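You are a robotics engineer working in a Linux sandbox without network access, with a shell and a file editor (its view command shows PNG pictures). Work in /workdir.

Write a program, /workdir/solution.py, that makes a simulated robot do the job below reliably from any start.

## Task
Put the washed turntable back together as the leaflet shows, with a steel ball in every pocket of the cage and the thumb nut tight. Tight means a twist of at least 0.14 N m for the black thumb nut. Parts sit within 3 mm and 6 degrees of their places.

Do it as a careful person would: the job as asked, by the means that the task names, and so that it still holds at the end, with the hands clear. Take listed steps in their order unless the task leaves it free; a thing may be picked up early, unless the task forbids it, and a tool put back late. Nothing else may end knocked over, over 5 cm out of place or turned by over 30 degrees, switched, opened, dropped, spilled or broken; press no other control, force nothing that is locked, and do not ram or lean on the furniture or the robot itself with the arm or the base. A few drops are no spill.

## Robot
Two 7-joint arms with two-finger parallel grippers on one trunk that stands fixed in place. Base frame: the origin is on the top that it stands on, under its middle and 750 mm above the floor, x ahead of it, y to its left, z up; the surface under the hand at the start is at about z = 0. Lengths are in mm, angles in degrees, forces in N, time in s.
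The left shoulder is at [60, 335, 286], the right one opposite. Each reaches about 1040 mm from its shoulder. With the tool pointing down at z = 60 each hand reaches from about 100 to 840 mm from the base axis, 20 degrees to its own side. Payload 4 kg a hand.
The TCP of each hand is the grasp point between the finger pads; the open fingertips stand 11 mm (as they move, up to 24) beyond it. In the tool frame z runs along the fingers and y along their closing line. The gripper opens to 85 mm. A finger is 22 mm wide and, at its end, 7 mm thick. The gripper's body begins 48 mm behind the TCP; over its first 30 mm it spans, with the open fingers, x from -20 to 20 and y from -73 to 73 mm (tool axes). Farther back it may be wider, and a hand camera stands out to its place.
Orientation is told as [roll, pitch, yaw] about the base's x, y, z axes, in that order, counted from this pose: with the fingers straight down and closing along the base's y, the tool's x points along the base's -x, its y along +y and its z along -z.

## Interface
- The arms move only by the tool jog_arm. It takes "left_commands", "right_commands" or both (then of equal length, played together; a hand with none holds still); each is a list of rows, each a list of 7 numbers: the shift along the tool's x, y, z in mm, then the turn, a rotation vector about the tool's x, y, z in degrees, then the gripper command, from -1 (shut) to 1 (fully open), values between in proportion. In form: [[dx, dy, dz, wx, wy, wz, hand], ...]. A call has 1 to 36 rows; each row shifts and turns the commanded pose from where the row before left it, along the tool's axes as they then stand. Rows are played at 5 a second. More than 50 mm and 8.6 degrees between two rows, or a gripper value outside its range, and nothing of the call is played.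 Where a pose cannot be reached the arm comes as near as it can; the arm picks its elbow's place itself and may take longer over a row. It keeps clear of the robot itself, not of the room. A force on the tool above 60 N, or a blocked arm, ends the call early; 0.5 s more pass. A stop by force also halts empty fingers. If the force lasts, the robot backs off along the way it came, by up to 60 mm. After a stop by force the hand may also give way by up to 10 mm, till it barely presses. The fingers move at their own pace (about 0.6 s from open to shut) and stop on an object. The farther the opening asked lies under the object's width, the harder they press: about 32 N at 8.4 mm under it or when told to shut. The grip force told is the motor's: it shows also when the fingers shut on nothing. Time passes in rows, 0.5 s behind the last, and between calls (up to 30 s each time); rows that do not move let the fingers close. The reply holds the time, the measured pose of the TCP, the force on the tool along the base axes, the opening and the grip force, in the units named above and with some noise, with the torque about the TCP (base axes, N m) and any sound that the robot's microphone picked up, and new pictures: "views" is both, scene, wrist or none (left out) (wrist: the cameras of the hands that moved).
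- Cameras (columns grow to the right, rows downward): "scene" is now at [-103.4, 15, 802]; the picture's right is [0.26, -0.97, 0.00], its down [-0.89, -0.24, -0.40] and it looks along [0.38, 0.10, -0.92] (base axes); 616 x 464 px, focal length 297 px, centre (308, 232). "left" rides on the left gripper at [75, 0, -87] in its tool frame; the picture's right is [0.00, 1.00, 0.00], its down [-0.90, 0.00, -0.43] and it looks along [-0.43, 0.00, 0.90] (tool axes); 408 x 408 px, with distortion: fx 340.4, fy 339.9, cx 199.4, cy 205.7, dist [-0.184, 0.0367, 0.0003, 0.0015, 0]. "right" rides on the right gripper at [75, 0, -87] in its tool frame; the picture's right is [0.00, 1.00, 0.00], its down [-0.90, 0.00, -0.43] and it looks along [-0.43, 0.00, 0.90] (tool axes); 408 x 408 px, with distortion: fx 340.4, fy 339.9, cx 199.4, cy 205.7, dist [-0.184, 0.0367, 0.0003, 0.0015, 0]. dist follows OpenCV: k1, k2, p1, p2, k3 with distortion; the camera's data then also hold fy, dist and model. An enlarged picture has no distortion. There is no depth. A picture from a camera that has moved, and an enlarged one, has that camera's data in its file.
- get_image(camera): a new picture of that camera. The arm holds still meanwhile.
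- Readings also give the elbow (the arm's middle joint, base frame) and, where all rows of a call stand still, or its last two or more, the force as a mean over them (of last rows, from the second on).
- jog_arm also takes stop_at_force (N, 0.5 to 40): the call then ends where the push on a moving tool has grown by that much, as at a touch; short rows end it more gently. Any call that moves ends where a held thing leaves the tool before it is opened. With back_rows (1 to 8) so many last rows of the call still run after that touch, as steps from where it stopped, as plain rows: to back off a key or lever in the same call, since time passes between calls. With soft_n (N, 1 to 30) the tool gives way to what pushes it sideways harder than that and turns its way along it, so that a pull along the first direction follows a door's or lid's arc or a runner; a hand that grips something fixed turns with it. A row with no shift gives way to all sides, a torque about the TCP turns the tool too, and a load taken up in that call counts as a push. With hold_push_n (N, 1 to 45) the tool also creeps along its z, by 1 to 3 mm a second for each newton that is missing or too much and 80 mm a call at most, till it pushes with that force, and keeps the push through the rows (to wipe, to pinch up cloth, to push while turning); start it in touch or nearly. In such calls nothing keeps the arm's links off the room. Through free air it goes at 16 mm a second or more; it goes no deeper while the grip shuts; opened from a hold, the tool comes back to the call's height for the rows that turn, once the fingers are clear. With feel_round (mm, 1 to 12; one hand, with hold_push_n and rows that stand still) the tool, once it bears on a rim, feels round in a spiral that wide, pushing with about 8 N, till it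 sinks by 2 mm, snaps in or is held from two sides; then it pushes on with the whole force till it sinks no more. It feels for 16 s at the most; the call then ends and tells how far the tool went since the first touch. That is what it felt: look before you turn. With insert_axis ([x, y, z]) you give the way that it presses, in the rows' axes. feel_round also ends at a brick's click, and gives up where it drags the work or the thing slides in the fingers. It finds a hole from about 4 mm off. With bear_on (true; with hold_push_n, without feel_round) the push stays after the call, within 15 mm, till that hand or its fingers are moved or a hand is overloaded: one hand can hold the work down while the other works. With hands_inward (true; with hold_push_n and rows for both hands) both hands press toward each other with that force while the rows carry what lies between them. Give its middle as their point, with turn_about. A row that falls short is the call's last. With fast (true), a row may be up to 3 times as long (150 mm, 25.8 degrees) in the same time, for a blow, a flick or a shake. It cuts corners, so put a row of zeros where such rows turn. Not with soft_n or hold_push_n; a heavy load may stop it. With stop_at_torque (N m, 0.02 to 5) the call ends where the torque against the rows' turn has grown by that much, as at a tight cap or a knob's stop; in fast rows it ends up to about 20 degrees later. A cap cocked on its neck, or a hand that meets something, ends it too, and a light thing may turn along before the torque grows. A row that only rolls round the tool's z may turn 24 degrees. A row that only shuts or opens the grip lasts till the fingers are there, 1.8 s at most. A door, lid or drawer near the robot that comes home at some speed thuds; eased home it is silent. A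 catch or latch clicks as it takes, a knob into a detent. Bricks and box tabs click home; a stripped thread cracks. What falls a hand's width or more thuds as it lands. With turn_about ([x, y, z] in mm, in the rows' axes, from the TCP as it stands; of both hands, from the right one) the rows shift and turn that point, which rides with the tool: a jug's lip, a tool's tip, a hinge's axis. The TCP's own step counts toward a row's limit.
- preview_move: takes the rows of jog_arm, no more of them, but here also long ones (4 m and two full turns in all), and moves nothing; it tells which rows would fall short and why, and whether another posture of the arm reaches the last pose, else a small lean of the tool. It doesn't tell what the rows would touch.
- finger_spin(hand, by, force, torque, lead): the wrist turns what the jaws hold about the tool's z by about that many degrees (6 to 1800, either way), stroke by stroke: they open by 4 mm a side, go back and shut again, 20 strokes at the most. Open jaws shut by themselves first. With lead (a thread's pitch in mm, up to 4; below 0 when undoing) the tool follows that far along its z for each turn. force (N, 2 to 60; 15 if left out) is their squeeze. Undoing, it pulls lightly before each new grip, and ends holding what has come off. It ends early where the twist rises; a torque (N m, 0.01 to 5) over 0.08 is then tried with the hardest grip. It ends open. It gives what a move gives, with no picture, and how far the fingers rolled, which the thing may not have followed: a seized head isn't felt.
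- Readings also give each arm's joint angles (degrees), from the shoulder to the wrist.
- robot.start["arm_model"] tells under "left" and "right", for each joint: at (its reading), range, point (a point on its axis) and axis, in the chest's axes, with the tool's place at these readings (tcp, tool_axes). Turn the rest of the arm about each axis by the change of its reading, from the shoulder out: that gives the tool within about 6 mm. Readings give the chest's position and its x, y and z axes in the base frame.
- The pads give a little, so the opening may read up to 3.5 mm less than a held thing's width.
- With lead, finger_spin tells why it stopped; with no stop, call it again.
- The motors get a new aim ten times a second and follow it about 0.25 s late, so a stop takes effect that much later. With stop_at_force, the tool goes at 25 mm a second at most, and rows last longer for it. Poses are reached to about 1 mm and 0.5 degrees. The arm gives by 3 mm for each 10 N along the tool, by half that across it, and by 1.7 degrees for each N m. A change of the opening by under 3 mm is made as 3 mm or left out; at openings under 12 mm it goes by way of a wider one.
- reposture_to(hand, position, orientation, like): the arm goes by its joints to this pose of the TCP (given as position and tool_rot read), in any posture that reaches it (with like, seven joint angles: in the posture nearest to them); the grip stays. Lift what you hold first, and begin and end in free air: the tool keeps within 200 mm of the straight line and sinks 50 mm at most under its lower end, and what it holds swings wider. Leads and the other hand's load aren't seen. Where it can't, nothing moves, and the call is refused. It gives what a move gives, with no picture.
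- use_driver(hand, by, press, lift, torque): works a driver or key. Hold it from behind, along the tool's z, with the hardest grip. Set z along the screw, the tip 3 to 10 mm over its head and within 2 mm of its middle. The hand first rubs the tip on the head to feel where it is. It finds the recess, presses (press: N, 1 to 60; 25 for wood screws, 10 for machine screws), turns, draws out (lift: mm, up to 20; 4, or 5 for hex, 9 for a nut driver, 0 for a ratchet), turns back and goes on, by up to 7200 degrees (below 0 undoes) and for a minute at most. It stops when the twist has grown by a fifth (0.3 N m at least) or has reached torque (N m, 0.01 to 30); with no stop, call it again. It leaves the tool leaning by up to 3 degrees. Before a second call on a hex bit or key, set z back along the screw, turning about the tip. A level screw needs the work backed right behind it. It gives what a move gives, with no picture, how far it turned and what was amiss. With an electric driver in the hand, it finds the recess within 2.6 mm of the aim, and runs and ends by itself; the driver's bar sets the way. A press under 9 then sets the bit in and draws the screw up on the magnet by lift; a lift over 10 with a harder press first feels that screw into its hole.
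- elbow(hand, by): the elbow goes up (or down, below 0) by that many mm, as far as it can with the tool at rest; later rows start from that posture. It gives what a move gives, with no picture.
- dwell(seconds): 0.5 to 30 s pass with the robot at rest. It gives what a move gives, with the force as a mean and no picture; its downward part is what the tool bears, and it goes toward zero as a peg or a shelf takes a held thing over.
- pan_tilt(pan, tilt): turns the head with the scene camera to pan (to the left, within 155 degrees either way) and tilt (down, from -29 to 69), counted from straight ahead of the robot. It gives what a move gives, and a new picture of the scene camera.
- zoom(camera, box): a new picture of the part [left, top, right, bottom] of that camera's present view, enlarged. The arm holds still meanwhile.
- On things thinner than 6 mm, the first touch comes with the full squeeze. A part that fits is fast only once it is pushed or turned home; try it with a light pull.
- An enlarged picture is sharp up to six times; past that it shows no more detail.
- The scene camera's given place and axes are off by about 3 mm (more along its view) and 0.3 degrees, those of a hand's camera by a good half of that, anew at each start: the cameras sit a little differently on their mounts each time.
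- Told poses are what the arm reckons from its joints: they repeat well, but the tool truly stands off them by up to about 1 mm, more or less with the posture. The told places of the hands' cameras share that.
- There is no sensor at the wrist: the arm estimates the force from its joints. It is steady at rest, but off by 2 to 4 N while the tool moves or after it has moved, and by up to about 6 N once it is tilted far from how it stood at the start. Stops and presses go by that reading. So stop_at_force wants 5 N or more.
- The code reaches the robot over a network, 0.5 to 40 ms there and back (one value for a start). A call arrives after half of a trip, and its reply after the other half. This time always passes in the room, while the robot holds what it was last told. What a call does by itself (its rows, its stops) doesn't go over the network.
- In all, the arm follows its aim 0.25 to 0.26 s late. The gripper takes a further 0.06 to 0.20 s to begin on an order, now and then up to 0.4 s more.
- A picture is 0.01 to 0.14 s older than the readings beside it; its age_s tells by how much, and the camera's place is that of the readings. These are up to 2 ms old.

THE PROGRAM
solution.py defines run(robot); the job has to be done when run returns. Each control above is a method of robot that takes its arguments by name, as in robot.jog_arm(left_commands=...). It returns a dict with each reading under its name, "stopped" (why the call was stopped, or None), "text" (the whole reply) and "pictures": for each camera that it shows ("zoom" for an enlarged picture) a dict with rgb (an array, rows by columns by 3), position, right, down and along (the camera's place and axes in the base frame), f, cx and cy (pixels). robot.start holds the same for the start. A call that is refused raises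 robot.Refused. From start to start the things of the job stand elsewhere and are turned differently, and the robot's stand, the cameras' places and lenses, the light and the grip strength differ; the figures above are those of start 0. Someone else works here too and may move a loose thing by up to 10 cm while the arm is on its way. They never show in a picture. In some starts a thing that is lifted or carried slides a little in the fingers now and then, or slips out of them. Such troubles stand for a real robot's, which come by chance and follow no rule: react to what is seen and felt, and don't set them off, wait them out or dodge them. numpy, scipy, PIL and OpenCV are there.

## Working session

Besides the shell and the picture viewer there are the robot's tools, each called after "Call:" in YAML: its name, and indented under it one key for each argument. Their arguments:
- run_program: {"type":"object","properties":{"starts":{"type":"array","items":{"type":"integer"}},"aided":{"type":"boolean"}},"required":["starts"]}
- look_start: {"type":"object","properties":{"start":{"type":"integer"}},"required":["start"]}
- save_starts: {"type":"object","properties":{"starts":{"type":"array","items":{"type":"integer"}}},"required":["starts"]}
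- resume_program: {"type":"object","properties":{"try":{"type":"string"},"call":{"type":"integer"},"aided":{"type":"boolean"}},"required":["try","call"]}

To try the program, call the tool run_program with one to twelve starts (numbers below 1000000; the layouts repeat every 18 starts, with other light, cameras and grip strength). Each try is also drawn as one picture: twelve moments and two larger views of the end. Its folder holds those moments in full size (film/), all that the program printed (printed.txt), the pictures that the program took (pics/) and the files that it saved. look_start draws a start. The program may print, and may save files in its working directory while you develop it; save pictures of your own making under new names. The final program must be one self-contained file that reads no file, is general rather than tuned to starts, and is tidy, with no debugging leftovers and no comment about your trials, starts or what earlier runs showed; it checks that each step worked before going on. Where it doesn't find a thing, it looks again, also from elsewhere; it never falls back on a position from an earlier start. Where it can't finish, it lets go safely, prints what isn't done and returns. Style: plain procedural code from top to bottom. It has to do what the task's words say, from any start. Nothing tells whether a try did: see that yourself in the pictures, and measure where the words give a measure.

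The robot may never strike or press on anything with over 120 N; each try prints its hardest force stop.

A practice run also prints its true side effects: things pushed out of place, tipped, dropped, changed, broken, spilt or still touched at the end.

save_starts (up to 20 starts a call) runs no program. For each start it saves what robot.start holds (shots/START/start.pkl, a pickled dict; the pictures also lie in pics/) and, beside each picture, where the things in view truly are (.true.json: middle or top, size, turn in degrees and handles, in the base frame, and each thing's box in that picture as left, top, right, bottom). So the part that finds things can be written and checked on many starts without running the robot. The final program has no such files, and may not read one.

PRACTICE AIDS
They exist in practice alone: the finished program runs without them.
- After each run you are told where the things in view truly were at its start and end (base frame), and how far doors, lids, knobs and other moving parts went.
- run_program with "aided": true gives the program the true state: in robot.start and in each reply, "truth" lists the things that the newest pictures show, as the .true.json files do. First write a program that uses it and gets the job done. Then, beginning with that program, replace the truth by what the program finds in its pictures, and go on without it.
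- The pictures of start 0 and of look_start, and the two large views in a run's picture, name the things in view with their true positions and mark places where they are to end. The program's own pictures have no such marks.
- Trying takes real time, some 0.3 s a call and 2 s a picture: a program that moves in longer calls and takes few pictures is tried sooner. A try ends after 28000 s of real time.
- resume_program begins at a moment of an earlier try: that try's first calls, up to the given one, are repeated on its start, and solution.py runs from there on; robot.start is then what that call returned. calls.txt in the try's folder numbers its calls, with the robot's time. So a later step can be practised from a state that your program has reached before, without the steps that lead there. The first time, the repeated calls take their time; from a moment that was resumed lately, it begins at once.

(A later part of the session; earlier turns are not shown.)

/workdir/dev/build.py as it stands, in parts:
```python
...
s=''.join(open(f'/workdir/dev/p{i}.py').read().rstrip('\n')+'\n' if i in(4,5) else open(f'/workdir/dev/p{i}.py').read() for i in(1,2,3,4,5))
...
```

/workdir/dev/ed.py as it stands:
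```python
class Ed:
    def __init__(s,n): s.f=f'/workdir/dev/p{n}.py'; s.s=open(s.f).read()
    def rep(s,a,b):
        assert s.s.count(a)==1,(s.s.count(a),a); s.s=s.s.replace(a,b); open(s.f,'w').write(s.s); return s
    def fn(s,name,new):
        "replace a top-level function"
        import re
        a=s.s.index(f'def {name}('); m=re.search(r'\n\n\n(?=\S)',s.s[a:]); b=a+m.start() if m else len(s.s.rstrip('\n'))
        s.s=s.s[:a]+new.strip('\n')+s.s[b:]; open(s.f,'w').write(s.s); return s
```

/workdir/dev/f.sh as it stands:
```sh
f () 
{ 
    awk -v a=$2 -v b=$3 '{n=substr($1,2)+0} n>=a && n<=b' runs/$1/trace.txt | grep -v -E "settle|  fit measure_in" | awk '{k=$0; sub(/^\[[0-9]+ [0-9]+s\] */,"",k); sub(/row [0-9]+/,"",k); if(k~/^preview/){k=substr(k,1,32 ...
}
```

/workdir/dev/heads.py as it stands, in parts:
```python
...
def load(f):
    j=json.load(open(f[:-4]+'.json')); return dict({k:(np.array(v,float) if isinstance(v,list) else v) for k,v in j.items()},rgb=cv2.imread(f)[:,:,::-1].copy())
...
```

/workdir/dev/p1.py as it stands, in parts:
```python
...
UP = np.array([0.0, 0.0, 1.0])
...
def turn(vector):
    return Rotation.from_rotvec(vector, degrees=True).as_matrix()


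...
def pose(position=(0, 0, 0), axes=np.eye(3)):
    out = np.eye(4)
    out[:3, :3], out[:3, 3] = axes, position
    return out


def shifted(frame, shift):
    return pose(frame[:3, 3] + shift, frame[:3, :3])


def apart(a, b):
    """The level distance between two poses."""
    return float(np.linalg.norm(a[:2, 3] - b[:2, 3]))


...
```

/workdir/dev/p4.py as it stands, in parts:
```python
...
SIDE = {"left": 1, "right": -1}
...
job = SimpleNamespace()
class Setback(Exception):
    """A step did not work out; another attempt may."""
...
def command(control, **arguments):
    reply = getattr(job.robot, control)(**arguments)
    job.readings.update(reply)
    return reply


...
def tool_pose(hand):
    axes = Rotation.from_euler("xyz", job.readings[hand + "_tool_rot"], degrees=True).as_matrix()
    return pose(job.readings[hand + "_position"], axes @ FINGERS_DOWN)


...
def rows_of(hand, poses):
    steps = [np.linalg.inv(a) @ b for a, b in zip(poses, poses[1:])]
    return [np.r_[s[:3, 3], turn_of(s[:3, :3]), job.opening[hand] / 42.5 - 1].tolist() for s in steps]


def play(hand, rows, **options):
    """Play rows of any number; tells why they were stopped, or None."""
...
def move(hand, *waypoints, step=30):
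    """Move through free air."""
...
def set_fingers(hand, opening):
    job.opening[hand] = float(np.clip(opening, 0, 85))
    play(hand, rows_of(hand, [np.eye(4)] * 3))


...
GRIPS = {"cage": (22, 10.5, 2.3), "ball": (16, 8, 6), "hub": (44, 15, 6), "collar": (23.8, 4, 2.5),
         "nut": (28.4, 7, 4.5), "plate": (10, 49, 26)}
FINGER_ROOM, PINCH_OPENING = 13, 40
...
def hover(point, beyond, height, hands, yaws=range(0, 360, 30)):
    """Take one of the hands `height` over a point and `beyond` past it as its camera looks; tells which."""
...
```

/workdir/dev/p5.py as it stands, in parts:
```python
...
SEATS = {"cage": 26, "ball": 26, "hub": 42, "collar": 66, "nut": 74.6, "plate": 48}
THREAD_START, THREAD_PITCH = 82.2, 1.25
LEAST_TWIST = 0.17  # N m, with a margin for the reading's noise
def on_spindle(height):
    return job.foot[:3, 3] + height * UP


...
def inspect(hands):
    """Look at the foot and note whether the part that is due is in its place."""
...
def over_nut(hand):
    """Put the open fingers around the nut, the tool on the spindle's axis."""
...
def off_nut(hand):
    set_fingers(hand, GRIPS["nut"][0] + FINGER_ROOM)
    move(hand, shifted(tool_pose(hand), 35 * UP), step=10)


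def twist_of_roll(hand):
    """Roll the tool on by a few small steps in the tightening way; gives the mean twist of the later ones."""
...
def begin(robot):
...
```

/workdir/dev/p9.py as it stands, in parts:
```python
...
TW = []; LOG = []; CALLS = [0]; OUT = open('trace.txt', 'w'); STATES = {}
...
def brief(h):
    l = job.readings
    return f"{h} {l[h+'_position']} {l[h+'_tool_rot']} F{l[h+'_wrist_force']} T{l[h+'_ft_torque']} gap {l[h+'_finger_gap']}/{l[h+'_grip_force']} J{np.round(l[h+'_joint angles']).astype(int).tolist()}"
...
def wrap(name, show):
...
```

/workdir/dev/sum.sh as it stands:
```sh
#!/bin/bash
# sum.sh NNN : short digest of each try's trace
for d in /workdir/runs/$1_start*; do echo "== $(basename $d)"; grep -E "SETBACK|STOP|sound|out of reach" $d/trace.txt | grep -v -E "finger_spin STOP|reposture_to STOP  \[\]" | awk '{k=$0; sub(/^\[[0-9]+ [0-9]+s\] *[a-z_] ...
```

```bash
cd /workdir && grep CHECKPOINT runs/031_start37/trace.txt | tail -8 | cut -c1-80; grep "spin_nut" runs/031_start37/trace.txt | cut -c1-60 | head -2; grep "spin_nut" runs/031_start55/trace.txt | cut -c1-60 | head -1; python3 -c "
import json,glob
f=sorted(glob.glob('shots/3/pics/*scene*.true.json'))[0]; d=json.load(open(f)); d=d if isinstance(d,list) else d.get('things',d)
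print([t for t in d if 'nut' in t['name']])"
cat > dev/x_twist.py <<'EOF'


def test(robot):
    begin(robot)
    hand = min(SIDE, key=lambda h: apart(tool_pose(h), job.foot))
    def truth():
        r = command('zoom', camera=hand, box=[60, 60, 340, 340])
        return [{k: t[k] for k in t if k in ('centre', 'turn', 'turned', 'yaw', 'turn_deg')} for t in r.get('truth', []) if 'nut' in t['name']]
    print('begin', truth())
    for torque, by in ((0.05, 600), (0.1, 90), (0.14, 90), (0.2, 90), (0.25, 90), (0.3, 90), (0.4, 90), (0.7, 90)):
        over_nut(hand)
        before = job.readings[hand + "_joint angles"][6]
        r = command('finger_spin', hand=hand, by=by, lead=THREAD_PITCH, torque=torque, force=15)
        extra = [l for l in r['text'].split('\n') if not l.startswith(('left_', 'right_', 't:', 'chest', 'head', 'truth'))]
        off_nut(hand)
        wound = (job.readings[hand + "_joint angles"][6] - before) * SIDE[hand]
        play(hand, rows_of(hand, [pose(axes=turn(-roll * UP)) for roll in np.linspace(0, wound, 15)]))
        print(torque, ' | '.join(extra)[:200], truth())
EOF
python3 dev/build.py dev dev/x_twist.py runs/031_start37 473
```

```text
[473 604s] inspect 10 fitted CHECKPOINT 473 inspect
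[490 646s] inspect 10 fitted CHECKPOINT 490 inspect
[528 681s] survey foot [355.7 145.3  10. ] plate[442.  503.6  10. ] t0.0 CHECKPO
[531 688s] inspect 10 fitted CHECKPOINT 531 inspect
[551 718s] inspect 10 fitted CHECKPOINT 551 inspect
[577 747s] tighten CHECKPOINT 577 tighten()
[595 781s] pick_plate CHECKPOINT 595 pick_plate()
[619 809s] inspect 11 fitted CHECKPOINT 619 inspect
[453 523s] spin_nut right [355.8, 145.8, 150.3] [-0.3, 0.0, 
[468 601s] spin_nut right [355.3, 143.5, 145.5] [-0.5, -0.2,
[472 540s] spin_nut right [357.0, 144.2, 151.5] [0.0, 0.4, -
[{'name': 'black thumb nut', 'centre': [257.0, -193.0, 17.0], 'size': [29.0, 29.0, 14.0], 'yaw': -30.0, 'tilt': 0, 'foot_top_z': [10.0, 24.0], 'box': [416, 309, 429, 321]}]
built 1559 lines; long: []
```

Call:
resume_program:
  try: "031_start37"
  call: 473
  aided: true

```text
start 37: the program ran to its end; ended at 798 s after 87 calls; force stops 0; side effects: none; picture: runs/032_start37/film.png
truly, at the start (base frame, mm): turntable foot middle [356.0, 144.0, 54.0], turned -90.0 degrees; yellow ball cage middle [243.0, 342.0, 17.0], turned 178.0 degrees; steel ball middle [289.0, -189.0, 18.0], turned 5.0 degrees; steel ball middle [483.0, -131.0, 18.0], turned 127.0 degrees; steel ball middle [432.0, -94.0, 18.0], turned -165.0 degrees; steel ball middle [324.0, -181.0, 18.0], turned -60.0 degrees; turntable hub middle [427.0, -3.0, 22.0], turned -111.0 degrees; brass collar middle [138.0, 69.0, 4.0], turned 128.0 degrees; white turntable plate middle [443.0, 501.0, 37.0], turned 12.0 degrees; black thumb nut middle [541.0, -124.0, 7.0], turned -50.0 degrees; turntable ware board middle [356.0, 144.0, 6.0], turned -90.0 degrees; turntable leaflet middle [620.0, 130.0, 133.0], turned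 -90.0 degrees
truly, at the end (base frame, mm): turntable foot middle [356.0, 144.0, 54.0], turned -90.0 degrees; yellow ball cage middle [356.0, 145.0, 43.0], turned -177.0 degrees; turntable hub middle [356.0, 144.0, 64.0], turned -106.0 degrees; brass collar middle [356.0, 144.0, 80.0], turned 132.0 degrees; white turntable plate middle [443.0, 501.0, 37.0], turned 12.0 degrees; black thumb nut middle [356.0, 144.0, 92.0], turned 158.0 degrees; turntable ware board middle [356.0, 144.0, 6.0], turned -90.0 degrees; turntable leaflet middle [620.0, 130.0, 133.0], turned -90.0 degrees
begin [{'centre': [356.0, 144.0, 93.0], 'yaw': 62.0}]
0.05 fingers rolled: 234.0 | strokes: 4 | stopped: the twist at the wrist rose to the torque asked for [{'centre': [356.0, 144.0, 92.0], 'yaw': -180.0}]
0.1 fingers rolled: 2.0 | strokes: 2 | stopped: the twist at the wrist rose to the torque asked for [{'centre': [356.0, 144.0, 92.0], 'yaw': 170.0}]
0.14 fingers rolled: 2.0 | strokes: 2 | stopped: the twist at the wrist rose to the torque asked for [{'centre': [356.0, 144.0, 92.0], 'yaw': 171.0}]
0.2 fingers rolled: 1.0 | strokes: 2 | stopped: the twist at the wrist rose to the torque asked for [{'centre': [356.0, 144.0, 92.0], 'yaw': 164.0}]
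0.25 fingers rolled: 17.0 | strokes: 2 | stopped: the twist at the wrist rose to the torque asked for [{'centre': [356.0, 144.0, 92.0], 'yaw': 158.0}]
0.3 fingers rolled: 90.0 | strokes: 3 [{'centre': [356.0, 144.0, 92.0], 'yaw': 158.0}]
0.4 fingers rolled: 90.0 | strokes: 2 [{'centre': [356.0, 144.0, 92.0], 'yaw': 158.0}]
0.7 fingers rolled: 90.0 | strokes: 2 [{'centre': [356.0, 144.0, 92.0], 'yaw': 158.0}]
```

```bash
cd /workdir && cat > /tmp/e.py <<'EOF'
import sys,re; sys.path.insert(0,'dev')
from ed import Ed
e=Ed(5)
a=e.s.index('def twist_of_roll('); b=e.s.index('def spin_nut(')
e.rep(e.s[a:b],'')
e.rep('''LEAST_TWIST = 0.17  # N m, with a margin for the reading's noise''','''TIGHT_TWIST = 0.2  # N m, well over the 0.14 that is asked for''')
a=e.s.index('def off_nut('); b=e.s.index('def spin_nut(')
e.rep(e.s[a:b],'')
e.fn('spin_nut','''
def spin_nut(hand, by, torque):
    """Turn the nut in strokes, leave it and unwind the wrist; tells whether the twist rose to the torque."""
    over_nut(hand)
    before = job.readings[hand + "_joint angles"][6]
    reply = command("finger_spin", hand=hand, by=by, lead=float(np.copysign(THREAD_PITCH, by)), torque=torque)
    set_fingers(hand, GRIPS["nut"][0] + FINGER_ROOM)
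    move(hand, shifted(tool_pose(hand), 35 * UP), step=10)
    wound = (job.readings[hand + "_joint angles"][6] - before) * SIDE[hand]
    play(hand, rows_of(hand, [pose(axes=turn(-roll * UP)) for roll in np.linspace(0, wound, 15)]))
    return "rose to the torque" in (reply["stopped"] or "")
''')
e.fn('run_nut_down','''
def run_nut_down(hand):
    """Spin the nut until it is fast on its seat, looking between spins how far down it has come."""
    for _ in range(6):
        fast = spin_nut(hand, 1200, TIGHT_TWIST)
        job.fitted.pop()
        inspect([hand])
        kind, frame = job.fitted[-1]
        if kind != "nut":
            raise Setback("the nut is not on the spindle")
        if fast and frame[2, 3] < SEATS["nut"] + 2:
            return
        if fast:  # it binds on the way down
            spin_nut(hand, -270, 2 * TIGHT_TWIST)
    raise Setback("the nut does not run down its thread")
''')
e.fn('tighten','''
def tighten():
    """Run the nut down, snug it with what more the grip can give, and test that it now stands the twist."""
    hand = hover(on_spindle(0), 0, 150, SIDE)
    run_nut_down(hand)
    spin_nut(hand, 60, 1.5 * TIGHT_TWIST)
    job.tight = spin_nut(hand, 40, TIGHT_TWIST)
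    if not job.tight:
        raise Setback("the nut is not tight")
''')
e.rep('''job.calibrated, job.unsure, job.twist = False, True, 0.0''','''job.calibrated, job.unsure, job.tight = False, True, False''')
e.rep('''    if kind == "plate" and job.twist < LEAST_TWIST:''','''    if kind == "plate" and not job.tight:''')
e.rep('''        print(f"The turntable is together; the nut took a twist of {job.twist:.2f} N m.")''','''        print(f"The turntable is together, and the nut stands a twist of {TIGHT_TWIST} N m.")''')
e.rep('''        if job.twist < LEAST_TWIST:''','''        if not job.tight:''')
e=Ed(9)
e.rep("""wrap('twist_of_roll', lambda r, h: f'{r:.2f} {TW[-9:]}')\n""","")
e.rep("""wrap('spin_nut', lambda r, h, **k: brief(h))""","""wrap('spin_nut', lambda r, h, *a: f'{a} {r} ' + brief(h))""")
e.rep("twist=0.0","tight=False")
EOF
grep -c twist_of_roll dev/p5.py; python3 /tmp/e.py; python3 dev/build.py dev; grep -n "twist" dev/p5.py
sed -n 1,12p runs/032_start37/trace.txt | cut -c1-200
```

```text
3
built 1543 lines; long: []
294:    """Turn the nut in strokes, leave it and unwind the wrist; tells whether the twist rose to the torque."""
322:    """Run the nut down, snug it with what more the grip can give, and test that it now stands the twist."""
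527:        print(f"The turntable is together, and the nut stands a twist of {TIGHT_TWIST} N m.")
[477 606s]   fit fit_foot foot [355.5 145.2  10. ] t0.0 s0.96 moved [-0.3  0.   0. ]
[478 607s] settle err [0.3 0.  0.2]
[479 609s] feel_to left 0.0 err [-0.7 -0.4  0. ] right [354.8, 144.8, 111.8] [0.0, 0.0, -79.6] F[0.1, -0.1, 1.0] T[0.09, 0.08, -0.24] gap 41.6/0.1 J[45, 47, -24, 77, 20, 60, 28]
[479 609s] over_nut ok
[480 609s]     finger_spin STOP fingers rolled: 234.0 strokes: 4 stopped: the twist at the wrist rose to the torque asked for []
[487 647s]   fit fit_foot foot [355.9 145.3  10. ] t0.0 s0.96 moved [0.4 0.2 0. ]
[488 648s] settle err [-0.1  0.5 -0.1]
[489 650s] feel_to left -0.2 err [ 0.9 -0.7 -0.2] right [356.8, 144.6, 111.6] [0.0, -0.3, -80.3] F[-0.1, 0.2, 2.3] T[0.01, -0.02, -0.13] gap 40.9/0.0 J[46, 47, -22, 77, 19, 60, 28]
[489 650s] over_nut ok
[490 650s]     finger_spin STOP fingers rolled: 2.0 strokes: 2 stopped: the twist at the wrist rose to the torque asked for []
[497 668s]   fit fit_foot foot [355.8 145.2   9.9] t0.0 s0.98 moved [-0.  -0.2 -0.1]
[498 669s] settle err [0.5 0.1 0. ]
```

```bash
cd /workdir && . dev/f.sh; echo == 37; f 031_start37 372 434 200 | grep -v fit_slant | cut -c1-200; echo == 58; f 031_start58 376 402 200 | grep -v fit_slant; echo == 55;  f 031_start55 48 80 200 | grep -v fit_slant
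```

```text
== 37
[372 368s]   fit fit_foot foot [355.4 145.   10.1] t0.0 s0.97 moved [ 0.1 -0.2  0.1]
[373 368s]   fit height_on_spindle collar [355.2 145.6  76.2] t0.2 s0.96 moved [-0.2  0.5  0.2]
[373 368s] inspect 9 fitted CHECKPOINT 373 inspect
[375 368s] choose right [ 540.3 -121.9   36.1] [  0.   0.   0. -90.]
[376 368s] choose right [ 600.3 -121.9  146.1] [  0.   0.   0. -90.]
[379 372s] look_closely SETBACK the nut is not where it was
[379 372s] pick SETBACK the nut is not where it was
[391 378s] survey foot [355.4 145.   10. ] plate[442.  503.6  10. ] t0.0 nut[ 634.2 -123.5    0. ] t0.0 CHECKPOINT 391 survey
[392 378s] choose left [355.4 145.  160. ] [ 0.  0.  0. 60.]
[395 390s]   fit fit_foot foot [355.8 143.8  10. ] t0.0 s0.98 moved [ 0.4 -1.2  0. ]
[396 390s]   fit height_on_spindle nut [355.8 143.8  84. ] t0.2 s0.17 moved [-0.1 -0.  -0.6]
[396 390s] inspect 9 fitted CHECKPOINT 396 inspect
[400 395s] choose right [ 635.2 -127.4   35.7] [  11.6    3.1    0.  -255. ]
[401 395s] choose right [ 577.3 -142.9  145.7] [  11.6    3.1    0.  -255. ]
[407 405s] look_closely nut [ 634.5 -125.1    0. ] t0.0 moved [ 0.3 -1.6  0. ]
[409 405s] choose right [ 635.6 -129.2   26.8] [  11.6    3.1    0.  -255. ]
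[411 410s] feel_to left -0.2 err [-0.1 -0.6 -0.3] right [635.5, -129.8, 26.5] [0.1, -12.1, 105.2] F[0.9, 0.3, 0.9] T[0.23, 0.09, -0.18] gap 41.6/0.1 J[18, 57, 9, 69, -24, 57, -74]
[416 415s]   closed 28.9 17.7 [0.6, -0.1, 0.9]
[418 416s] measure_in_hand nut [ 2.8  0.  27.4] axis [-12.5   0.4] gap 28.9
[418 416s] pick CHECKPOINT 418 pick('nut',)
[419 416s] choose right [353.2 145.7 139.4] [ -7.8  -9.9   0.  -40. ]
[423 428s] measure_in_hand nut [ 3.3  0.1 27.2] axis [-12.7   0.3] gap 28.9
[424 428s]   fit fit_foot foot [355.3 145.2  10. ] t0.0 s0.96 moved [-0.5  1.4 -0. ]
[428 430s]     jog_arm STOP stopped in row 6 (right hand): FORCE []
[428 432s] feel_to left 3.9 err [0.2 0.5 3.9] right [353.2, 147.3, 122.9] [0.3, -13.0, -40.0] F[-0.6, 0.0, 0.1] T[0.08, 0.01, -0.07] gap 28.9/17.8 J[51, 49, -28, 74, 35, 70, 54]
[429 432s]     jog_arm STOP the right tool went since the first touch: [0.0, 0.1, -1.2] stopped in row 2 (right hand): it sank and bears again, or is held from two sides; the commanded pose is now the
[430 440s] feel_to left 0.9 err [ 0.   0.  -0.9] right [352.5, 147.0, 118.1] [-0.2, -12.9, -39.1] F[0.4, 0.0, -0.8] T[0.13, 0.16, -0.02] gap 28.9/17.5 J[51, 49, -28, 74, 35, 70, 55]
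[431 440s]   fit height_on_spindle nut [355.4 145.2  92. ] t0.5 s0.86 moved [0.1 0.  7.4]
[434 443s] choose right [355.3 145.2 160. ] [  0.   0.   0. -30.]
== 58
[376 367s] choose left [ 143.9 -108.6  146.1] [ 0.  0.  0. 45.]
[382 378s] look_closely SETBACK the nut is not where it was
[382 378s] pick SETBACK the nut is not where it was
[394 388s] survey foot [356.9 145.1  10. ] plate[369.7 458.6  10. ] t0.0 nut[ 157.3 -204.8    0. ] t0.0 CHECKPOINT 394 survey
[395 388s] choose left [356.9 145.1 160. ] [ 0.  0.  0. 60.]
[398 399s]   fit fit_foot foot [355.4 144.2  10. ] t0.0 s0.97 moved [-1.5 -0.9  0. ]
[399 399s]   fit height_on_spindle nut [355.4 144.2  83.7] t0.2 s0.28 moved [ 0.  -0.  -0.9]
[399 399s] inspect 9 fitted CHECKPOINT 399 inspect
[401 399s] choose left [ 157.3 -204.8   36.1] [ 0.  0.  0. 15.]
[402 399s] choose left [ 141.8 -146.8  146.1] [ 0.  0.  0. 15.]
== 55
[52 85s] look_closely cage [243.5 341.9  10. ] t0.0 moved [1.3 0.1 0. ]
[54 85s] choose right [243.4 341.9  42.3] [ -0.  -0.   0. -45.]
[57 92s] feel_to left 0.3 err [-0.1  0.6  0.2] right [243.3, 342.5, 42.5] [-0.3, 0.2, -45.0] F[-0.2, -0.6, 1.0] T[0.27, -0.04, 0.13] gap 34.9/0.1 J[68, 72, -25, 35, 24, 77, 52]
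[61 96s]   closed 12.8 0.0 [-0.1, -1.7, 0.5]
[61 96s] check_grip SETBACK the cage is not in the fingers
[61 96s] pick SETBACK the cage is not in the fingers
[61 96s] LOST cage right [243.3, 342.3, 42.5] [0.1, -0.1, -45.0] F[-0.1, -1.7, 0.5] T[0.42, 0.02, 0.03] gap 12.8/0.0 J[68, 71, -25, 35, 24, 76, 52]
[64 98s] put_back ok
[76 106s] survey foot [355.2 143.8  10. ] plate[442.7 501.7  10. ] t0.0 hub[426.1  -3.   10. ] t0.0 cage[340.2 333.2  10. ] t0.0 nut[ 539.8 -123.6    0. ] t0.0 collar[140.   68.5   1.7] t16.6 ball[ 48
[77 106s] choose left [377.7 182.8 175. ] [ 0.  0.  0. 60.]
[80 123s]   fit fit_foot foot [355.4 143.3   9.9] t0.0 s0.99 moved [ 0.2 -0.5 -0.1]
```

Call:
run_program:
  starts: [60,61,62,63,64,65,66,67]

```text
start 60: the program ran to its end; ended at 756 s after 549 calls; force stops 0; side effects: none; picture: runs/033_start60/film.png
truly, at the start (base frame, mm): turntable foot middle [356.0, 144.0, 54.0], turned -90.0 degrees; yellow ball cage middle [192.0, 307.0, 17.0], turned -42.0 degrees; steel ball middle [451.0, -129.0, 18.0], turned -124.0 degrees; steel ball middle [370.0, -196.0, 18.0], turned -159.0 degrees; steel ball middle [572.0, -115.0, 8.0], turned -147.0 degrees; turntable hub middle [382.0, -14.0, 22.0], turned -174.0 degrees; brass collar middle [199.0, -129.0, 14.0], turned 112.0 degrees; white turntable plate middle [400.0, 517.0, 37.0], turned 139.0 degrees; black thumb nut middle [173.0, 27.0, 7.0], turned 49.0 degrees; turntable leaflet middle [620.0, 130.0, 133.0], turned -90.0 degrees; turntable ware board middle [356.0, 144.0, 6.0], turned -90.0 degrees
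truly, at the end (base frame, mm): turntable foot middle [356.0, 144.0, 54.0], turned -90.0 degrees; steel ball middle [343.0, 173.0, 44.0], turned 57.0 degrees; turntable hub middle [356.0, 144.0, 64.0], turned -170.0 degrees; white turntable plate middle [356.0, 144.0, 85.0], turned 173.0 degrees
The turntable is together, and the nut stands a twist of 0.2 N m.

start 61: the program ran to its end; ended at 711 s after 521 calls; force stops 0; side effects: none; picture: runs/033_start61/film.png
truly, at the start (base frame, mm): turntable foot middle [349.0, 151.0, 54.0], turned -90.0 degrees; yellow ball cage middle [276.0, 322.0, 17.0], turned -90.0 degrees; steel ball middle [479.0, 87.0, 18.0], turned -91.0 degrees; steel ball middle [503.0, -104.0, 18.0], turned -159.0 degrees; turntable hub middle [374.0, -21.0, 22.0], turned -22.0 degrees; brass collar middle [277.0, -148.0, 14.0], turned -52.0 degrees; white turntable plate middle [425.0, 512.0, 37.0], turned 67.0 degrees; black thumb nut middle [459.0, -113.0, 17.0], turned -21.0 degrees; turntable leaflet middle [620.0, 130.0, 133.0], turned -90.0 degrees; turntable ware board middle [349.0, 151.0, 6.0], turned -90.0 degrees
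truly, at the end (base frame, mm): turntable foot middle [349.0, 151.0, 54.0], turned -90.0 degrees; steel ball middle [323.0, 134.0, 44.0], turned 167.0 degrees; white turntable plate middle [349.0, 151.0, 85.0], turned 101.0 degrees
The turntable is together, and the nut stands a twist of 0.2 N m.

start 62: the program ran to its end; ended at 862 s after 651 calls; force stops 0; side effects: none; picture: runs/033_start62/film.png
truly, at the start (base frame, mm): turntable foot middle [356.0, 44.0, 54.0], turned -90.0 degrees; yellow ball cage middle [184.0, 200.0, 15.0], turned 11.0 degrees; steel ball middle [483.0, -265.0, 18.0], turned -4.0 degrees; steel ball middle [338.0, -177.0, 18.0], turned 4.0 degrees; steel ball middle [408.0, -133.0, 18.0], turned -32.0 degrees; steel ball middle [249.0, 193.0, 18.0], turned -9.0 degrees; steel ball middle [271.0, -142.0, 18.0], turned -25.0 degrees; turntable hub middle [155.0, -103.0, 17.0], turned 97.0 degrees; brass collar middle [250.0, -261.0, 14.0], turned 58.0 degrees; white turntable plate middle [411.0, 431.0, 37.0], turned -158.0 degrees; black thumb nut middle [403.0, -245.0, 17.0], turned 149.0 degrees; turntable ware board middle [356.0, 44.0, 6.0], turned -90.0 degrees; turntable leaflet middle [629.0, 44.0, 133.0], turned -91.0 degrees
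truly, at the end (base frame, mm): turntable foot middle [356.0, 44.0, 54.0], turned -90.0 degrees; yellow ball cage middle [356.0, 45.0, 43.0], turned -177.0 degrees; steel ball middle [389.0, 46.0, 44.0], turned 52.0 degrees; steel ball middle [340.0, 72.0, 44.0], turned -46.0 degrees; steel ball middle [325.0, 43.0, 44.0], turned 37.0 degrees; steel ball middle [372.0, 73.0, 44.0], turned -99.0 degrees; white turntable plate middle [355.0, 44.0, 85.0], turned -124.0 degrees
Setback: the cage is not in the fingers
The turntable is together, and the nut stands a twist of 0.2 N m.

start 63: the program ran to its end; ended at 840 s after 600 calls; force stops 0; side effects: none; picture: runs/033_start63/film.png
truly, at the start (base frame, mm): turntable foot middle [356.0, 144.0, 54.0], turned -90.0 degrees; yellow ball cage middle [214.0, 365.0, 17.0], turned 101.0 degrees; steel ball middle [478.0, 225.0, 18.0], turned 9.0 degrees; steel ball middle [328.0, -152.0, 18.0], turned 169.0 degrees; turntable hub middle [374.0, -13.0, 22.0], turned -169.0 degrees; brass collar middle [448.0, -187.0, 14.0], turned -132.0 degrees; white turntable plate middle [416.0, 419.0, 37.0], turned -90.0 degrees; black thumb nut middle [189.0, 51.0, 14.0], turned 119.0 degrees; turntable leaflet middle [625.0, 115.0, 133.0], turned -91.0 degrees; turntable ware board middle [356.0, 144.0, 6.0], turned -90.0 degrees
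truly, at the end (base frame, mm): turntable foot middle [356.0, 144.0, 54.0], turned -90.0 degrees; steel ball middle [334.0, 121.0, 44.0], turned 13.0 degrees; white turntable plate middle [355.0, 144.0, 85.0], turned -54.0 degrees
Setback: the right arm was stopped: stopped in row 15 (right hand): the held thing left the tool; the commanded pose is now the measured one
The turntable is together, and the nut stands a twist of 0.2 N m.

start 64: the program ran to its end; ended at 722 s after 525 calls; force stops 0; side effects: none; picture: runs/033_start64/film.png
truly, at the start (base frame, mm): turntable foot middle [297.0, 88.0, 54.0], turned -90.0 degrees; yellow ball cage middle [123.0, 172.0, 15.0], turned 0.0 degrees; steel ball middle [483.0, -169.0, 8.0], turned -97.0 degrees; steel ball middle [416.0, -173.0, 18.0], turned -68.0 degrees; steel ball middle [366.0, -251.0, 18.0], turned -35.0 degrees; steel ball middle [429.0, -21.0, 18.0], turned 164.0 degrees; turntable hub middle [107.0, -129.0, 18.0], turned -3.0 degrees; brass collar middle [387.0, -64.0, 14.0], turned -172.0 degrees; white turntable plate middle [387.0, 457.0, 37.0], turned -100.0 degrees; black thumb nut middle [150.0, 33.0, 17.0], turned -114.0 degrees; turntable leaflet middle [576.0, 98.0, 133.0], turned -92.0 degrees; turntable ware board middle [297.0, 88.0, 6.0], turned -90.0 degrees
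truly, at the end (base frame, mm): turntable foot middle [297.0, 88.0, 54.0], turned -90.0 degrees; steel ball middle [328.0, 90.0, 44.0], turned -92.0 degrees; steel ball middle [310.0, 117.0, 44.0], turned 95.0 degrees; brass collar middle [297.0, 88.0, 80.0], turned -167.0 degrees; white turntable plate middle [297.0, 89.0, 85.0], turned -61.0 degrees
The turntable is together, and the nut stands a twist of 0.2 N m.

start 65: the program ran to its end; ended at 706 s after 512 calls; force stops 0; side effects: none; picture: runs/033_start65/film.png
truly, at the start (base frame, mm): turntable foot middle [356.0, 144.0, 54.0], turned -90.0 degrees; yellow ball cage middle [440.0, 324.0, 17.0], turned 171.0 degrees; steel ball middle [405.0, -70.0, 18.0], turned 32.0 degrees; turntable hub middle [421.0, -16.0, 22.0], turned -90.0 degrees; brass collar middle [344.0, -201.0, 14.0], turned -139.0 degrees; white turntable plate middle [354.0, 505.0, 37.0], turned 82.0 degrees; black thumb nut middle [210.0, 93.0, 17.0], turned 42.0 degrees; turntable leaflet middle [627.0, 123.0, 133.0], turned -90.0 degrees; turntable ware board middle [356.0, 144.0, 6.0], turned -90.0 degrees
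truly, at the end (base frame, mm): turntable foot middle [356.0, 144.0, 54.0], turned -90.0 degrees; yellow ball cage middle [356.0, 144.0, 43.0], turned 162.0 degrees; white turntable plate middle [355.0, 144.0, 85.0], turned 117.0 degrees
The turntable is together, and the nut stands a twist of 0.2 N m.

start 66: the program ran to its end; ended at 754 s after 535 calls; force stops 0; side effects: none; picture: runs/033_start66/film.png
truly, at the start (base frame, mm): turntable foot middle [379.0, 166.0, 54.0], turned 77.0 degrees; yellow ball cage middle [198.0, 304.0, 17.0], turned 102.0 degrees; steel ball middle [203.0, -17.0, 18.0], turned 95.0 degrees; steel ball middle [489.0, -170.0, 18.0], turned -57.0 degrees; turntable hub middle [170.0, -123.0, 18.0], turned -122.0 degrees; brass collar middle [373.0, -111.0, 14.0], turned 116.0 degrees; white turntable plate middle [385.0, 495.0, 37.0], turned 97.0 degrees; black thumb nut middle [256.0, -175.0, 17.0], turned -97.0 degrees; turntable ware board middle [356.0, 144.0, 6.0], turned -90.0 degrees; turntable leaflet middle [630.0, 128.0, 133.0], turned -90.0 degrees
truly, at the end (base frame, mm): turntable foot middle [379.0, 166.0, 54.0], turned 77.0 degrees; white turntable plate middle [379.0, 166.0, 85.0], turned 132.0 degrees
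The turntable is together, and the nut stands a twist of 0.2 N m.

start 67: the program ran to its end; ended at 750 s after 527 calls; force stops 0; side effects: none; picture: runs/033_start67/film.png
truly, at the start (base frame, mm): turntable foot middle [356.0, 144.0, 54.0], turned -90.0 degrees; yellow ball cage middle [215.0, 387.0, 17.0], turned 34.0 degrees; steel ball middle [311.0, -185.0, 18.0], turned 72.0 degrees; steel ball middle [481.0, 51.0, 18.0], turned -166.0 degrees; steel ball middle [497.0, -144.0, 18.0], turned -62.0 degrees; turntable hub middle [423.0, -67.0, 22.0], turned 77.0 degrees; brass collar middle [267.0, 19.0, 14.0], turned -64.0 degrees; white turntable plate middle [412.0, 511.0, 37.0], turned 98.0 degrees; black thumb nut middle [178.0, -149.0, 7.0], turned 114.0 degrees; turntable ware board middle [356.0, 144.0, 6.0], turned -90.0 degrees; turntable leaflet middle [626.0, 128.0, 133.0], turned -91.0 degrees
truly, at the end (base frame, mm): turntable foot middle [356.0, 144.0, 54.0], turned -90.0 degrees; steel ball middle [370.0, 173.0, 44.0], turned 123.0 degrees; turntable hub middle [356.0, 144.0, 64.0], turned 81.0 degrees; brass collar middle [356.0, 144.0, 80.0], turned -59.0 degrees; white turntable plate middle [356.0, 144.0, 85.0], turned 131.0 degrees
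The turntable is together, and the nut stands a twist of 0.2 N m.
```

```bash
cd /workdir; dev/sum.sh 033 170; for d in runs/033_start*; do echo -n "$(basename $d) "; grep -E "finger_spin" $d/trace.txt | sed -E 's/.*rolled: ([0-9.]+) strokes: ([0-9]+) ?(stopped)?.*/\1\3/' | tr '\n' ' '; grep "  closed" $d/trace.txt | tail -1 | awk '{print $5}'; done
```

```text
== 033_start60
== 033_start61
== 033_start62
[57 82s] check_grip SETBACK the cage is not in the fingers
[123 159s] choose SETBACK no hand can get there
== 033_start63
[410 415s]     jog_arm STOP stopped in row 6 (right hand): FORCE []
[411 417s]     jog_arm STOP the right tool went since the first touch: [0.4, -0.5, -2.1] stopped in row 2 (right hand): it sank and bears again, or is held from two sides
[507 712s]     jog_arm STOP stopped in row 15 (right hand): the held thing left the tool; the commanded pose is now the measured one []
[507 716s] move SETBACK the right arm was stopped: stopped in row 15 (right hand): the held thing left the tool; the commanded pose is now the measured one
== 033_start64
[399 390s]     jog_arm STOP stopped in row 6 (right hand): FORCE []
== 033_start65
== 033_start66
== 033_start67
033_start60 960.0 960.0 202.0stopped 2.0stopped 2.0stopped 36.2
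033_start61 950.0 950.0 243.0stopped 2.0stopped 2.0stopped 31.6
033_start62 980.0 980.0 173.0stopped 2.0stopped 2.0stopped 20.1
033_start63 960.0 960.0 209.0stopped 60.0 2.0stopped 19.2
033_start64 970.0 970.0 214.0stopped 16.0stopped 2.0stopped 17.1
033_start65 950.0 950.0 243.0stopped 2.0stopped 2.0stopped 37.4
033_start66 950.0 950.0 243.0stopped 2.0stopped 2.0stopped 36.2
033_start67 800.0 800.0 556.0stopped 1.0stopped 2.0stopped 22.1
```

View /workdir/runs/033_start63/film.png

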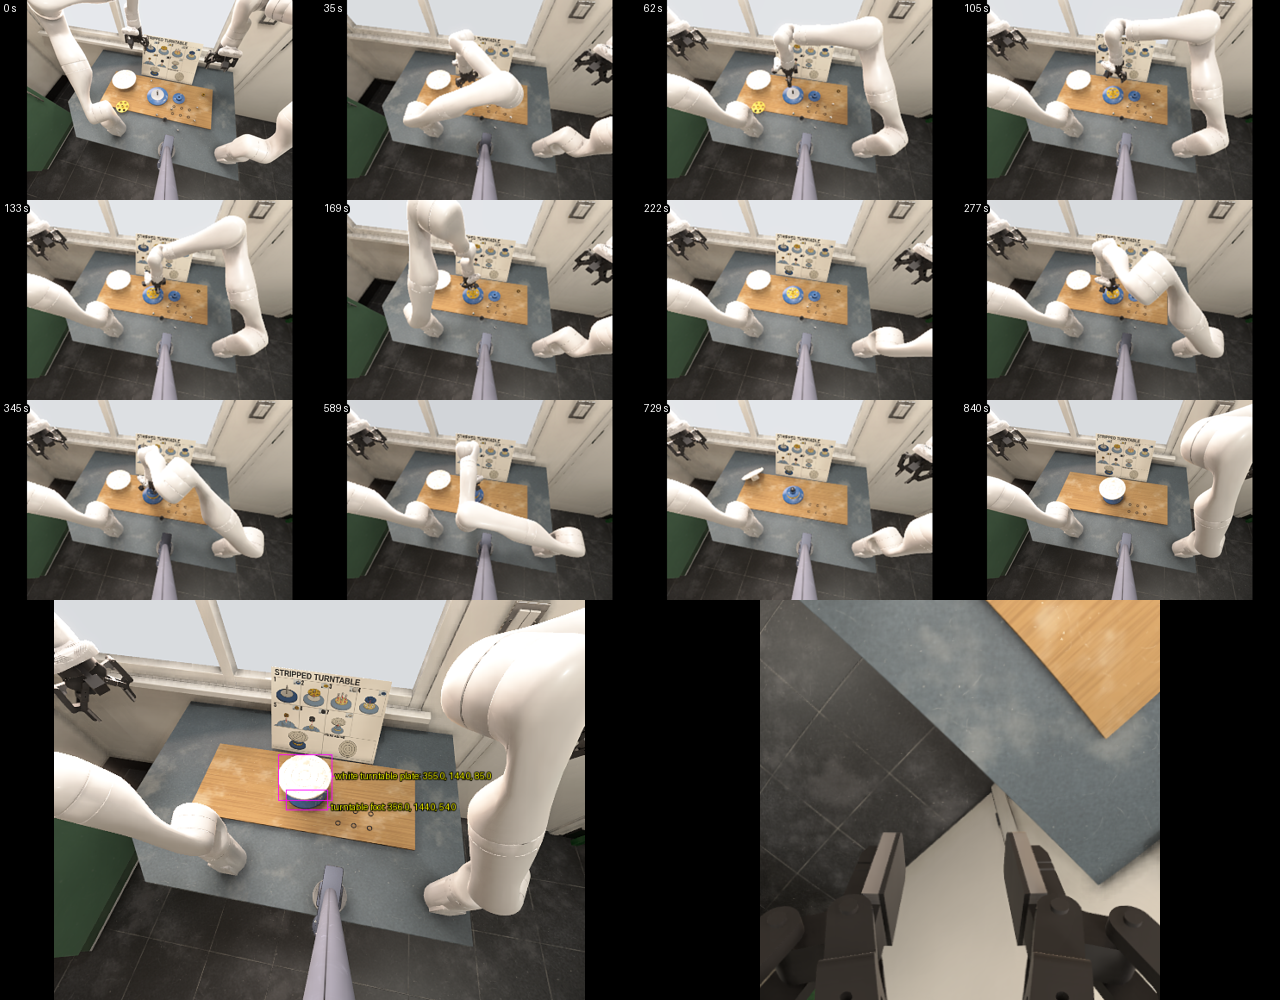

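```bash
cd /workdir && . dev/f.sh; echo == 63; f 033_start63 495 600 190 | grep -v fit_slant | cut -c1-190; echo == 62; f 033_start62 48 160 170 | grep -v -E "fit_slant|preview|like it"
```

```text
== 63
[498 692s] choose right [382.7 369.4  57.8] [ 58.2 -40.7   0.  -35. ]
[501 701s]   fit pick_plate plate [417.4 418.1  10.2] t0.2 s0.99 moved [ 0.  -0.8  0.2]
[502 705s] feel_to left -0.3 err [ 1.3  0.8 -0.3] right [348.6, 319.2, 78.9] [71.3, -0.3, -34.7] F[-0.7, -2.0, -2.7] T[0.11, -0.65, -0.16] gap 39.6/0.0 J[66, 62, -11, 108, -20, -65, 104]
[505 711s] feel_to left 1.0 err [-0.3 -1.1  0.1] right [382.3, 367.6, 58.1] [71.0, -0.6, -34.8] F[-0.7, -1.8, -3.2] T[0.14, -0.59, -0.36] gap 39.6/0.0 J[64, 67, -11, 95, -19, -56, 107]
[506 712s]   closed 18.8 19.0 [0.9, 1.0, 3.0]
[507 712s]     jog_arm STOP stopped in row 15 (right hand): the held thing left the tool; the commanded pose is now the measured one []
[507 716s] move SETBACK the right arm was stopped: stopped in row 15 (right hand): the held thing left the tool; the commanded pose is now the measured one
[507 716s] pick_plate SETBACK the right arm was stopped: stopped in row 15 (right hand): the held thing left the tool; the commanded pose is now the measured one
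[507 716s] LOST plate right [382.8, 368.5, 142.5] [85.9, -0.2, -34.8] F[-0.8, -1.0, -4.3] T[0.32, -0.65, -0.56] gap 0.0/17.6 J[65, 65, -10, 99, -15, -72, 103]
[510 720s] put_back ok
[528 730s] survey foot [356.1 143.5  10. ] plate[434.5 454.2  27.2] t35.3 CHECKPOINT 528 survey
[529 730s] choose left [429.4 448.8 218.8] [ 0.  0.  0. 60.]
[533 756s] feel_to left -0.2 err [ 0.3 -0.3 -0.2] left [429.7, 448.5, 158.6] [-0.2, 0.1, 59.8] F[-1.0, -2.0, 1.9] T[0.13, -0.14, -0.01] gap 14.8/0.1 J[-61, 38, -65, 109, 40, 60, 99]
[534 761s] feel_to left -0.7 err [-0.9 -1.2  0.2] left [401.8, 418.8, 103.5] [-0.2, 0.1, 59.7] F[-1.7, -0.1, 1.8] T[-0.05, -0.41, -0.17] gap 14.8/0.0 J[-56, 39, -60, 119, 46, 49, 88]
[535 763s] right_plate ok
[550 767s] survey foot [356.1 143.5  10. ] plate[439.8 454.5  10. ] t0.0 CHECKPOINT 550 survey
[553 774s]   fit height_on_spindle plate [356.1 143.6  57.8] t0.3 s0.02 moved [ 0.   0.  -0.2]
[553 774s] inspect 10 fitted CHECKPOINT 553 inspect
[556 775s]   fit fit_foot foot [356.1 143.9  10. ] t0.0 s0.98 moved [-0.   0.4 -0. ]
[559 780s]    preview row 25: the arm would meet the robot's body; short by 28.0 mm and 3.0 degre
   (+1 like it)
[562 780s] choose right [409.5 402.2  57.8] [ 61.5 -35.5   0.  -30. ]
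[565 787s]   fit pick_plate plate [439.3 453.6  10.1] t0.4 s0.99 moved [-0.5 -1.   0.1]
[566 792s] feel_to left 0.2 err [ 0.5 -0.1  0.2] right [378.3, 347.8, 78.7] [70.8, -0.2, -29.9] F[0.3, -1.5, -2.1] T[0.07, -0.46, -0.14] gap 40.0/0.1 J[-80, -79, -123, 101, 5, -52, 29]
[571 799s] feel_to left 1.0 err [ 0.7 -1.7 -0.2] right [409.4, 399.5, 57.4] [71.5, -0.4, -29.9] F[-0.1, -2.4, -3.4] T[0.31, -0.62, -0.22] gap 40.0/0.1 J[-85, -83, -124, 87, 3, -44, 29]
[572 800s]   closed 19.2 19.2 [1.7, -0.3, 3.7]
[573 804s] check_grip right [408.2, 402.0, 150.7] [87.8, -0.4, -30.0] F[0.4, -1.5, -7.8] T[0.23, -0.6, -0.52] gap 9.9/21.7 J[-81, -86, -117, 90, -14, -53, 33]
[573 804s] pick_plate CHECKPOINT 573 pick_plate()
[575 804s] choose right [366.6  84.6 107. ] [88.6 15.6  0.  10. ]
[579 815s] check_grip right [366.3, 84.8, 176.4] [89.8, 0.1, 9.8] F[0.2, 0.0, -6.8] T[0.24, -0.69, -0.46] gap 9.9/22.0 J[-144, -66, -148, 117, 76, -118, 82]
[580 815s] fit_plate [352.9 144.2 125.8] t2.0 s0.92
[581 816s] check_grip right [368.3, 82.8, 159.5] [91.3, -1.3, 10.3] F[-0.3, 1.3, -6.9] T[0.14, -0.52, -0.51] gap 9.9/21.5 J[-146, -69, -151, 115, 76, -118, 86]
[582 816s] fit_plate [355.6 143.4 110.4] t0.2 s0.93
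[583 817s] check_grip right [368.2, 83.8, 153.5] [90.9, -1.3, 9.7] F[0.1, 1.6, -6.8] T[0.4, -0.5, -0.44] gap 9.9/22.0 J[-147, -69, -153, 115, 76, -116, 87]
[584 817s] fit_plate [356.4 144.3 104.1] t0.3 s0.93
[589 820s]   fit fit_foot foot [356.2 143.6  10. ] t0.0 s0.98 moved [ 0.2 -0.3  0. ]
[590 826s] feel_to left 1.1 err [-0.1  1.3  1.1] right [368.3, 84.6, 107.3] [91.3, -0.7, 10.0] F[-1.3, 0.2, -7.5] T[0.16, -0.25, -0.79] gap 9.9/21.6 J[-149, -75, -156, 111, 76, -114, 90]
[593 829s]   fit height_on_spindle plate [355.9 144.1  57.5] t0.4 s0.99 moved [-0.2  0.1 -0.5]
[593 829s] inspect 11 fitted CHECKPOINT 593 inspect
== 62
[52 72s] look_closely cage [185.5 199.6   8. ] t10.2 moved [-1.5 -1.   4.4]
[54 72s] choose right [179.8 199.5  39.8] [  0.2 -10.2   0.  -45. ]
[56 81s] feel_to left 0.1 err [-0.4  0.3  0. ] right [179.4, 199.8, 39.8] [7.4, -7.0, -45.2] F[0.1, -1.4, 1.4] T[0.14, 0.06, -0.05] gap 35.2/0.0 J[-80, -52, -145, 87, -24
[57 82s]   closed 13.2 0.1 [0.2, -1.3, 1.3]
[57 82s] check_grip SETBACK the cage is not in the fingers
[57 82s] pick SETBACK the cage is not in the fingers
[57 82s] LOST cage right [179.4, 199.8, 39.7] [7.4, -7.0, -45.7] F[0.2, -1.3, 1.3] T[0.08, 0.07, -0.09] gap 13.2/0.1 J[-80, -52, -145, 87, -24, 46, 74]
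[60 84s] put_back ok
[75 91s] survey foot [356.1  43.4  10. ] plate[411.  430.6  10. ] t0.0 hub[ 157.2 -104.3    2.5] t6.9 nut[ 403.1 -246.    10. ] t0.0 collar[ 250. -262.   10.] t0.0 ball[ 
[76 91s] choose right [395.1  20.9 175. ] [  0.   0.   0. -30.]
[79 112s]   fit fit_foot foot [355.5  43.6   9.9] t0.0 s0.99 moved [-0.6  0.2 -0.1]
[80 112s]   fit measure_cage cage [354.9  43.9  35.4] t0.0 s0.51 moved [-0.6  0.3 -0.6]
[80 112s] inspect 0 fitted CHECKPOINT 80 inspect
[95 117s] survey foot [355.5  43.6  10. ] plate[411.  430.6  10. ] t0.0 hub[ 157.2 -104.3    2.4] t6.9 nut[ 403. -246.   10.] t0.0 collar[ 250. -262.   10.] t0.0 ball[ 48
[96 117s] choose right [372.8  33.6 190. ] [  0.   0.   0. -30.]
[100 136s] choose right [372.8  33.6 206. ] [  0.   0.   0. -30.]
[106 142s] choose left [421.  448.  233.4] [ 0.  0.  0. 60.]
[112 148s] choose right [ 174.6 -114.3  178.4] [  0.   0.   0. -30.]
[116 151s] choose right [ 477.3 -350.   180. ] [  0.   0.   0. -30.]
[120 155s] choose right [ 307.3 -350.   180. ] [  0.   0.   0. -30.]
[123 159s] choose SETBACK no hand can get there
[124 159s] choose right [ 477.3 -180.   180. ] [  0.   0.   0. -30.]
[128 164s] choose right [ 307.3 -180.   180. ] [  0.   0.   0. -30.]
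[132 167s] choose right [ 137.3 -180.   180. ] [  0.   0.   0. -30.]
[136 169s] choose right [477.3 -10.  180. ] [  0.   0.   0. -30.]
[140 173s] choose right [307.3 -10.  180. ] [  0.   0.   0. -30.]
[144 176s] choose right [130.  -17.3 180. ] [  0.   0.   0. -60.]
[150 184s] choose left [470.  187.3 180. ] [ 0.  0.  0. 60.]
[154 189s] choose left [300.  187.3 180. ] [ 0.  0.  0. 60.]
[158 191s] choose left [130.  187.3 180. ] [ 0.  0.  0. 60.]
```

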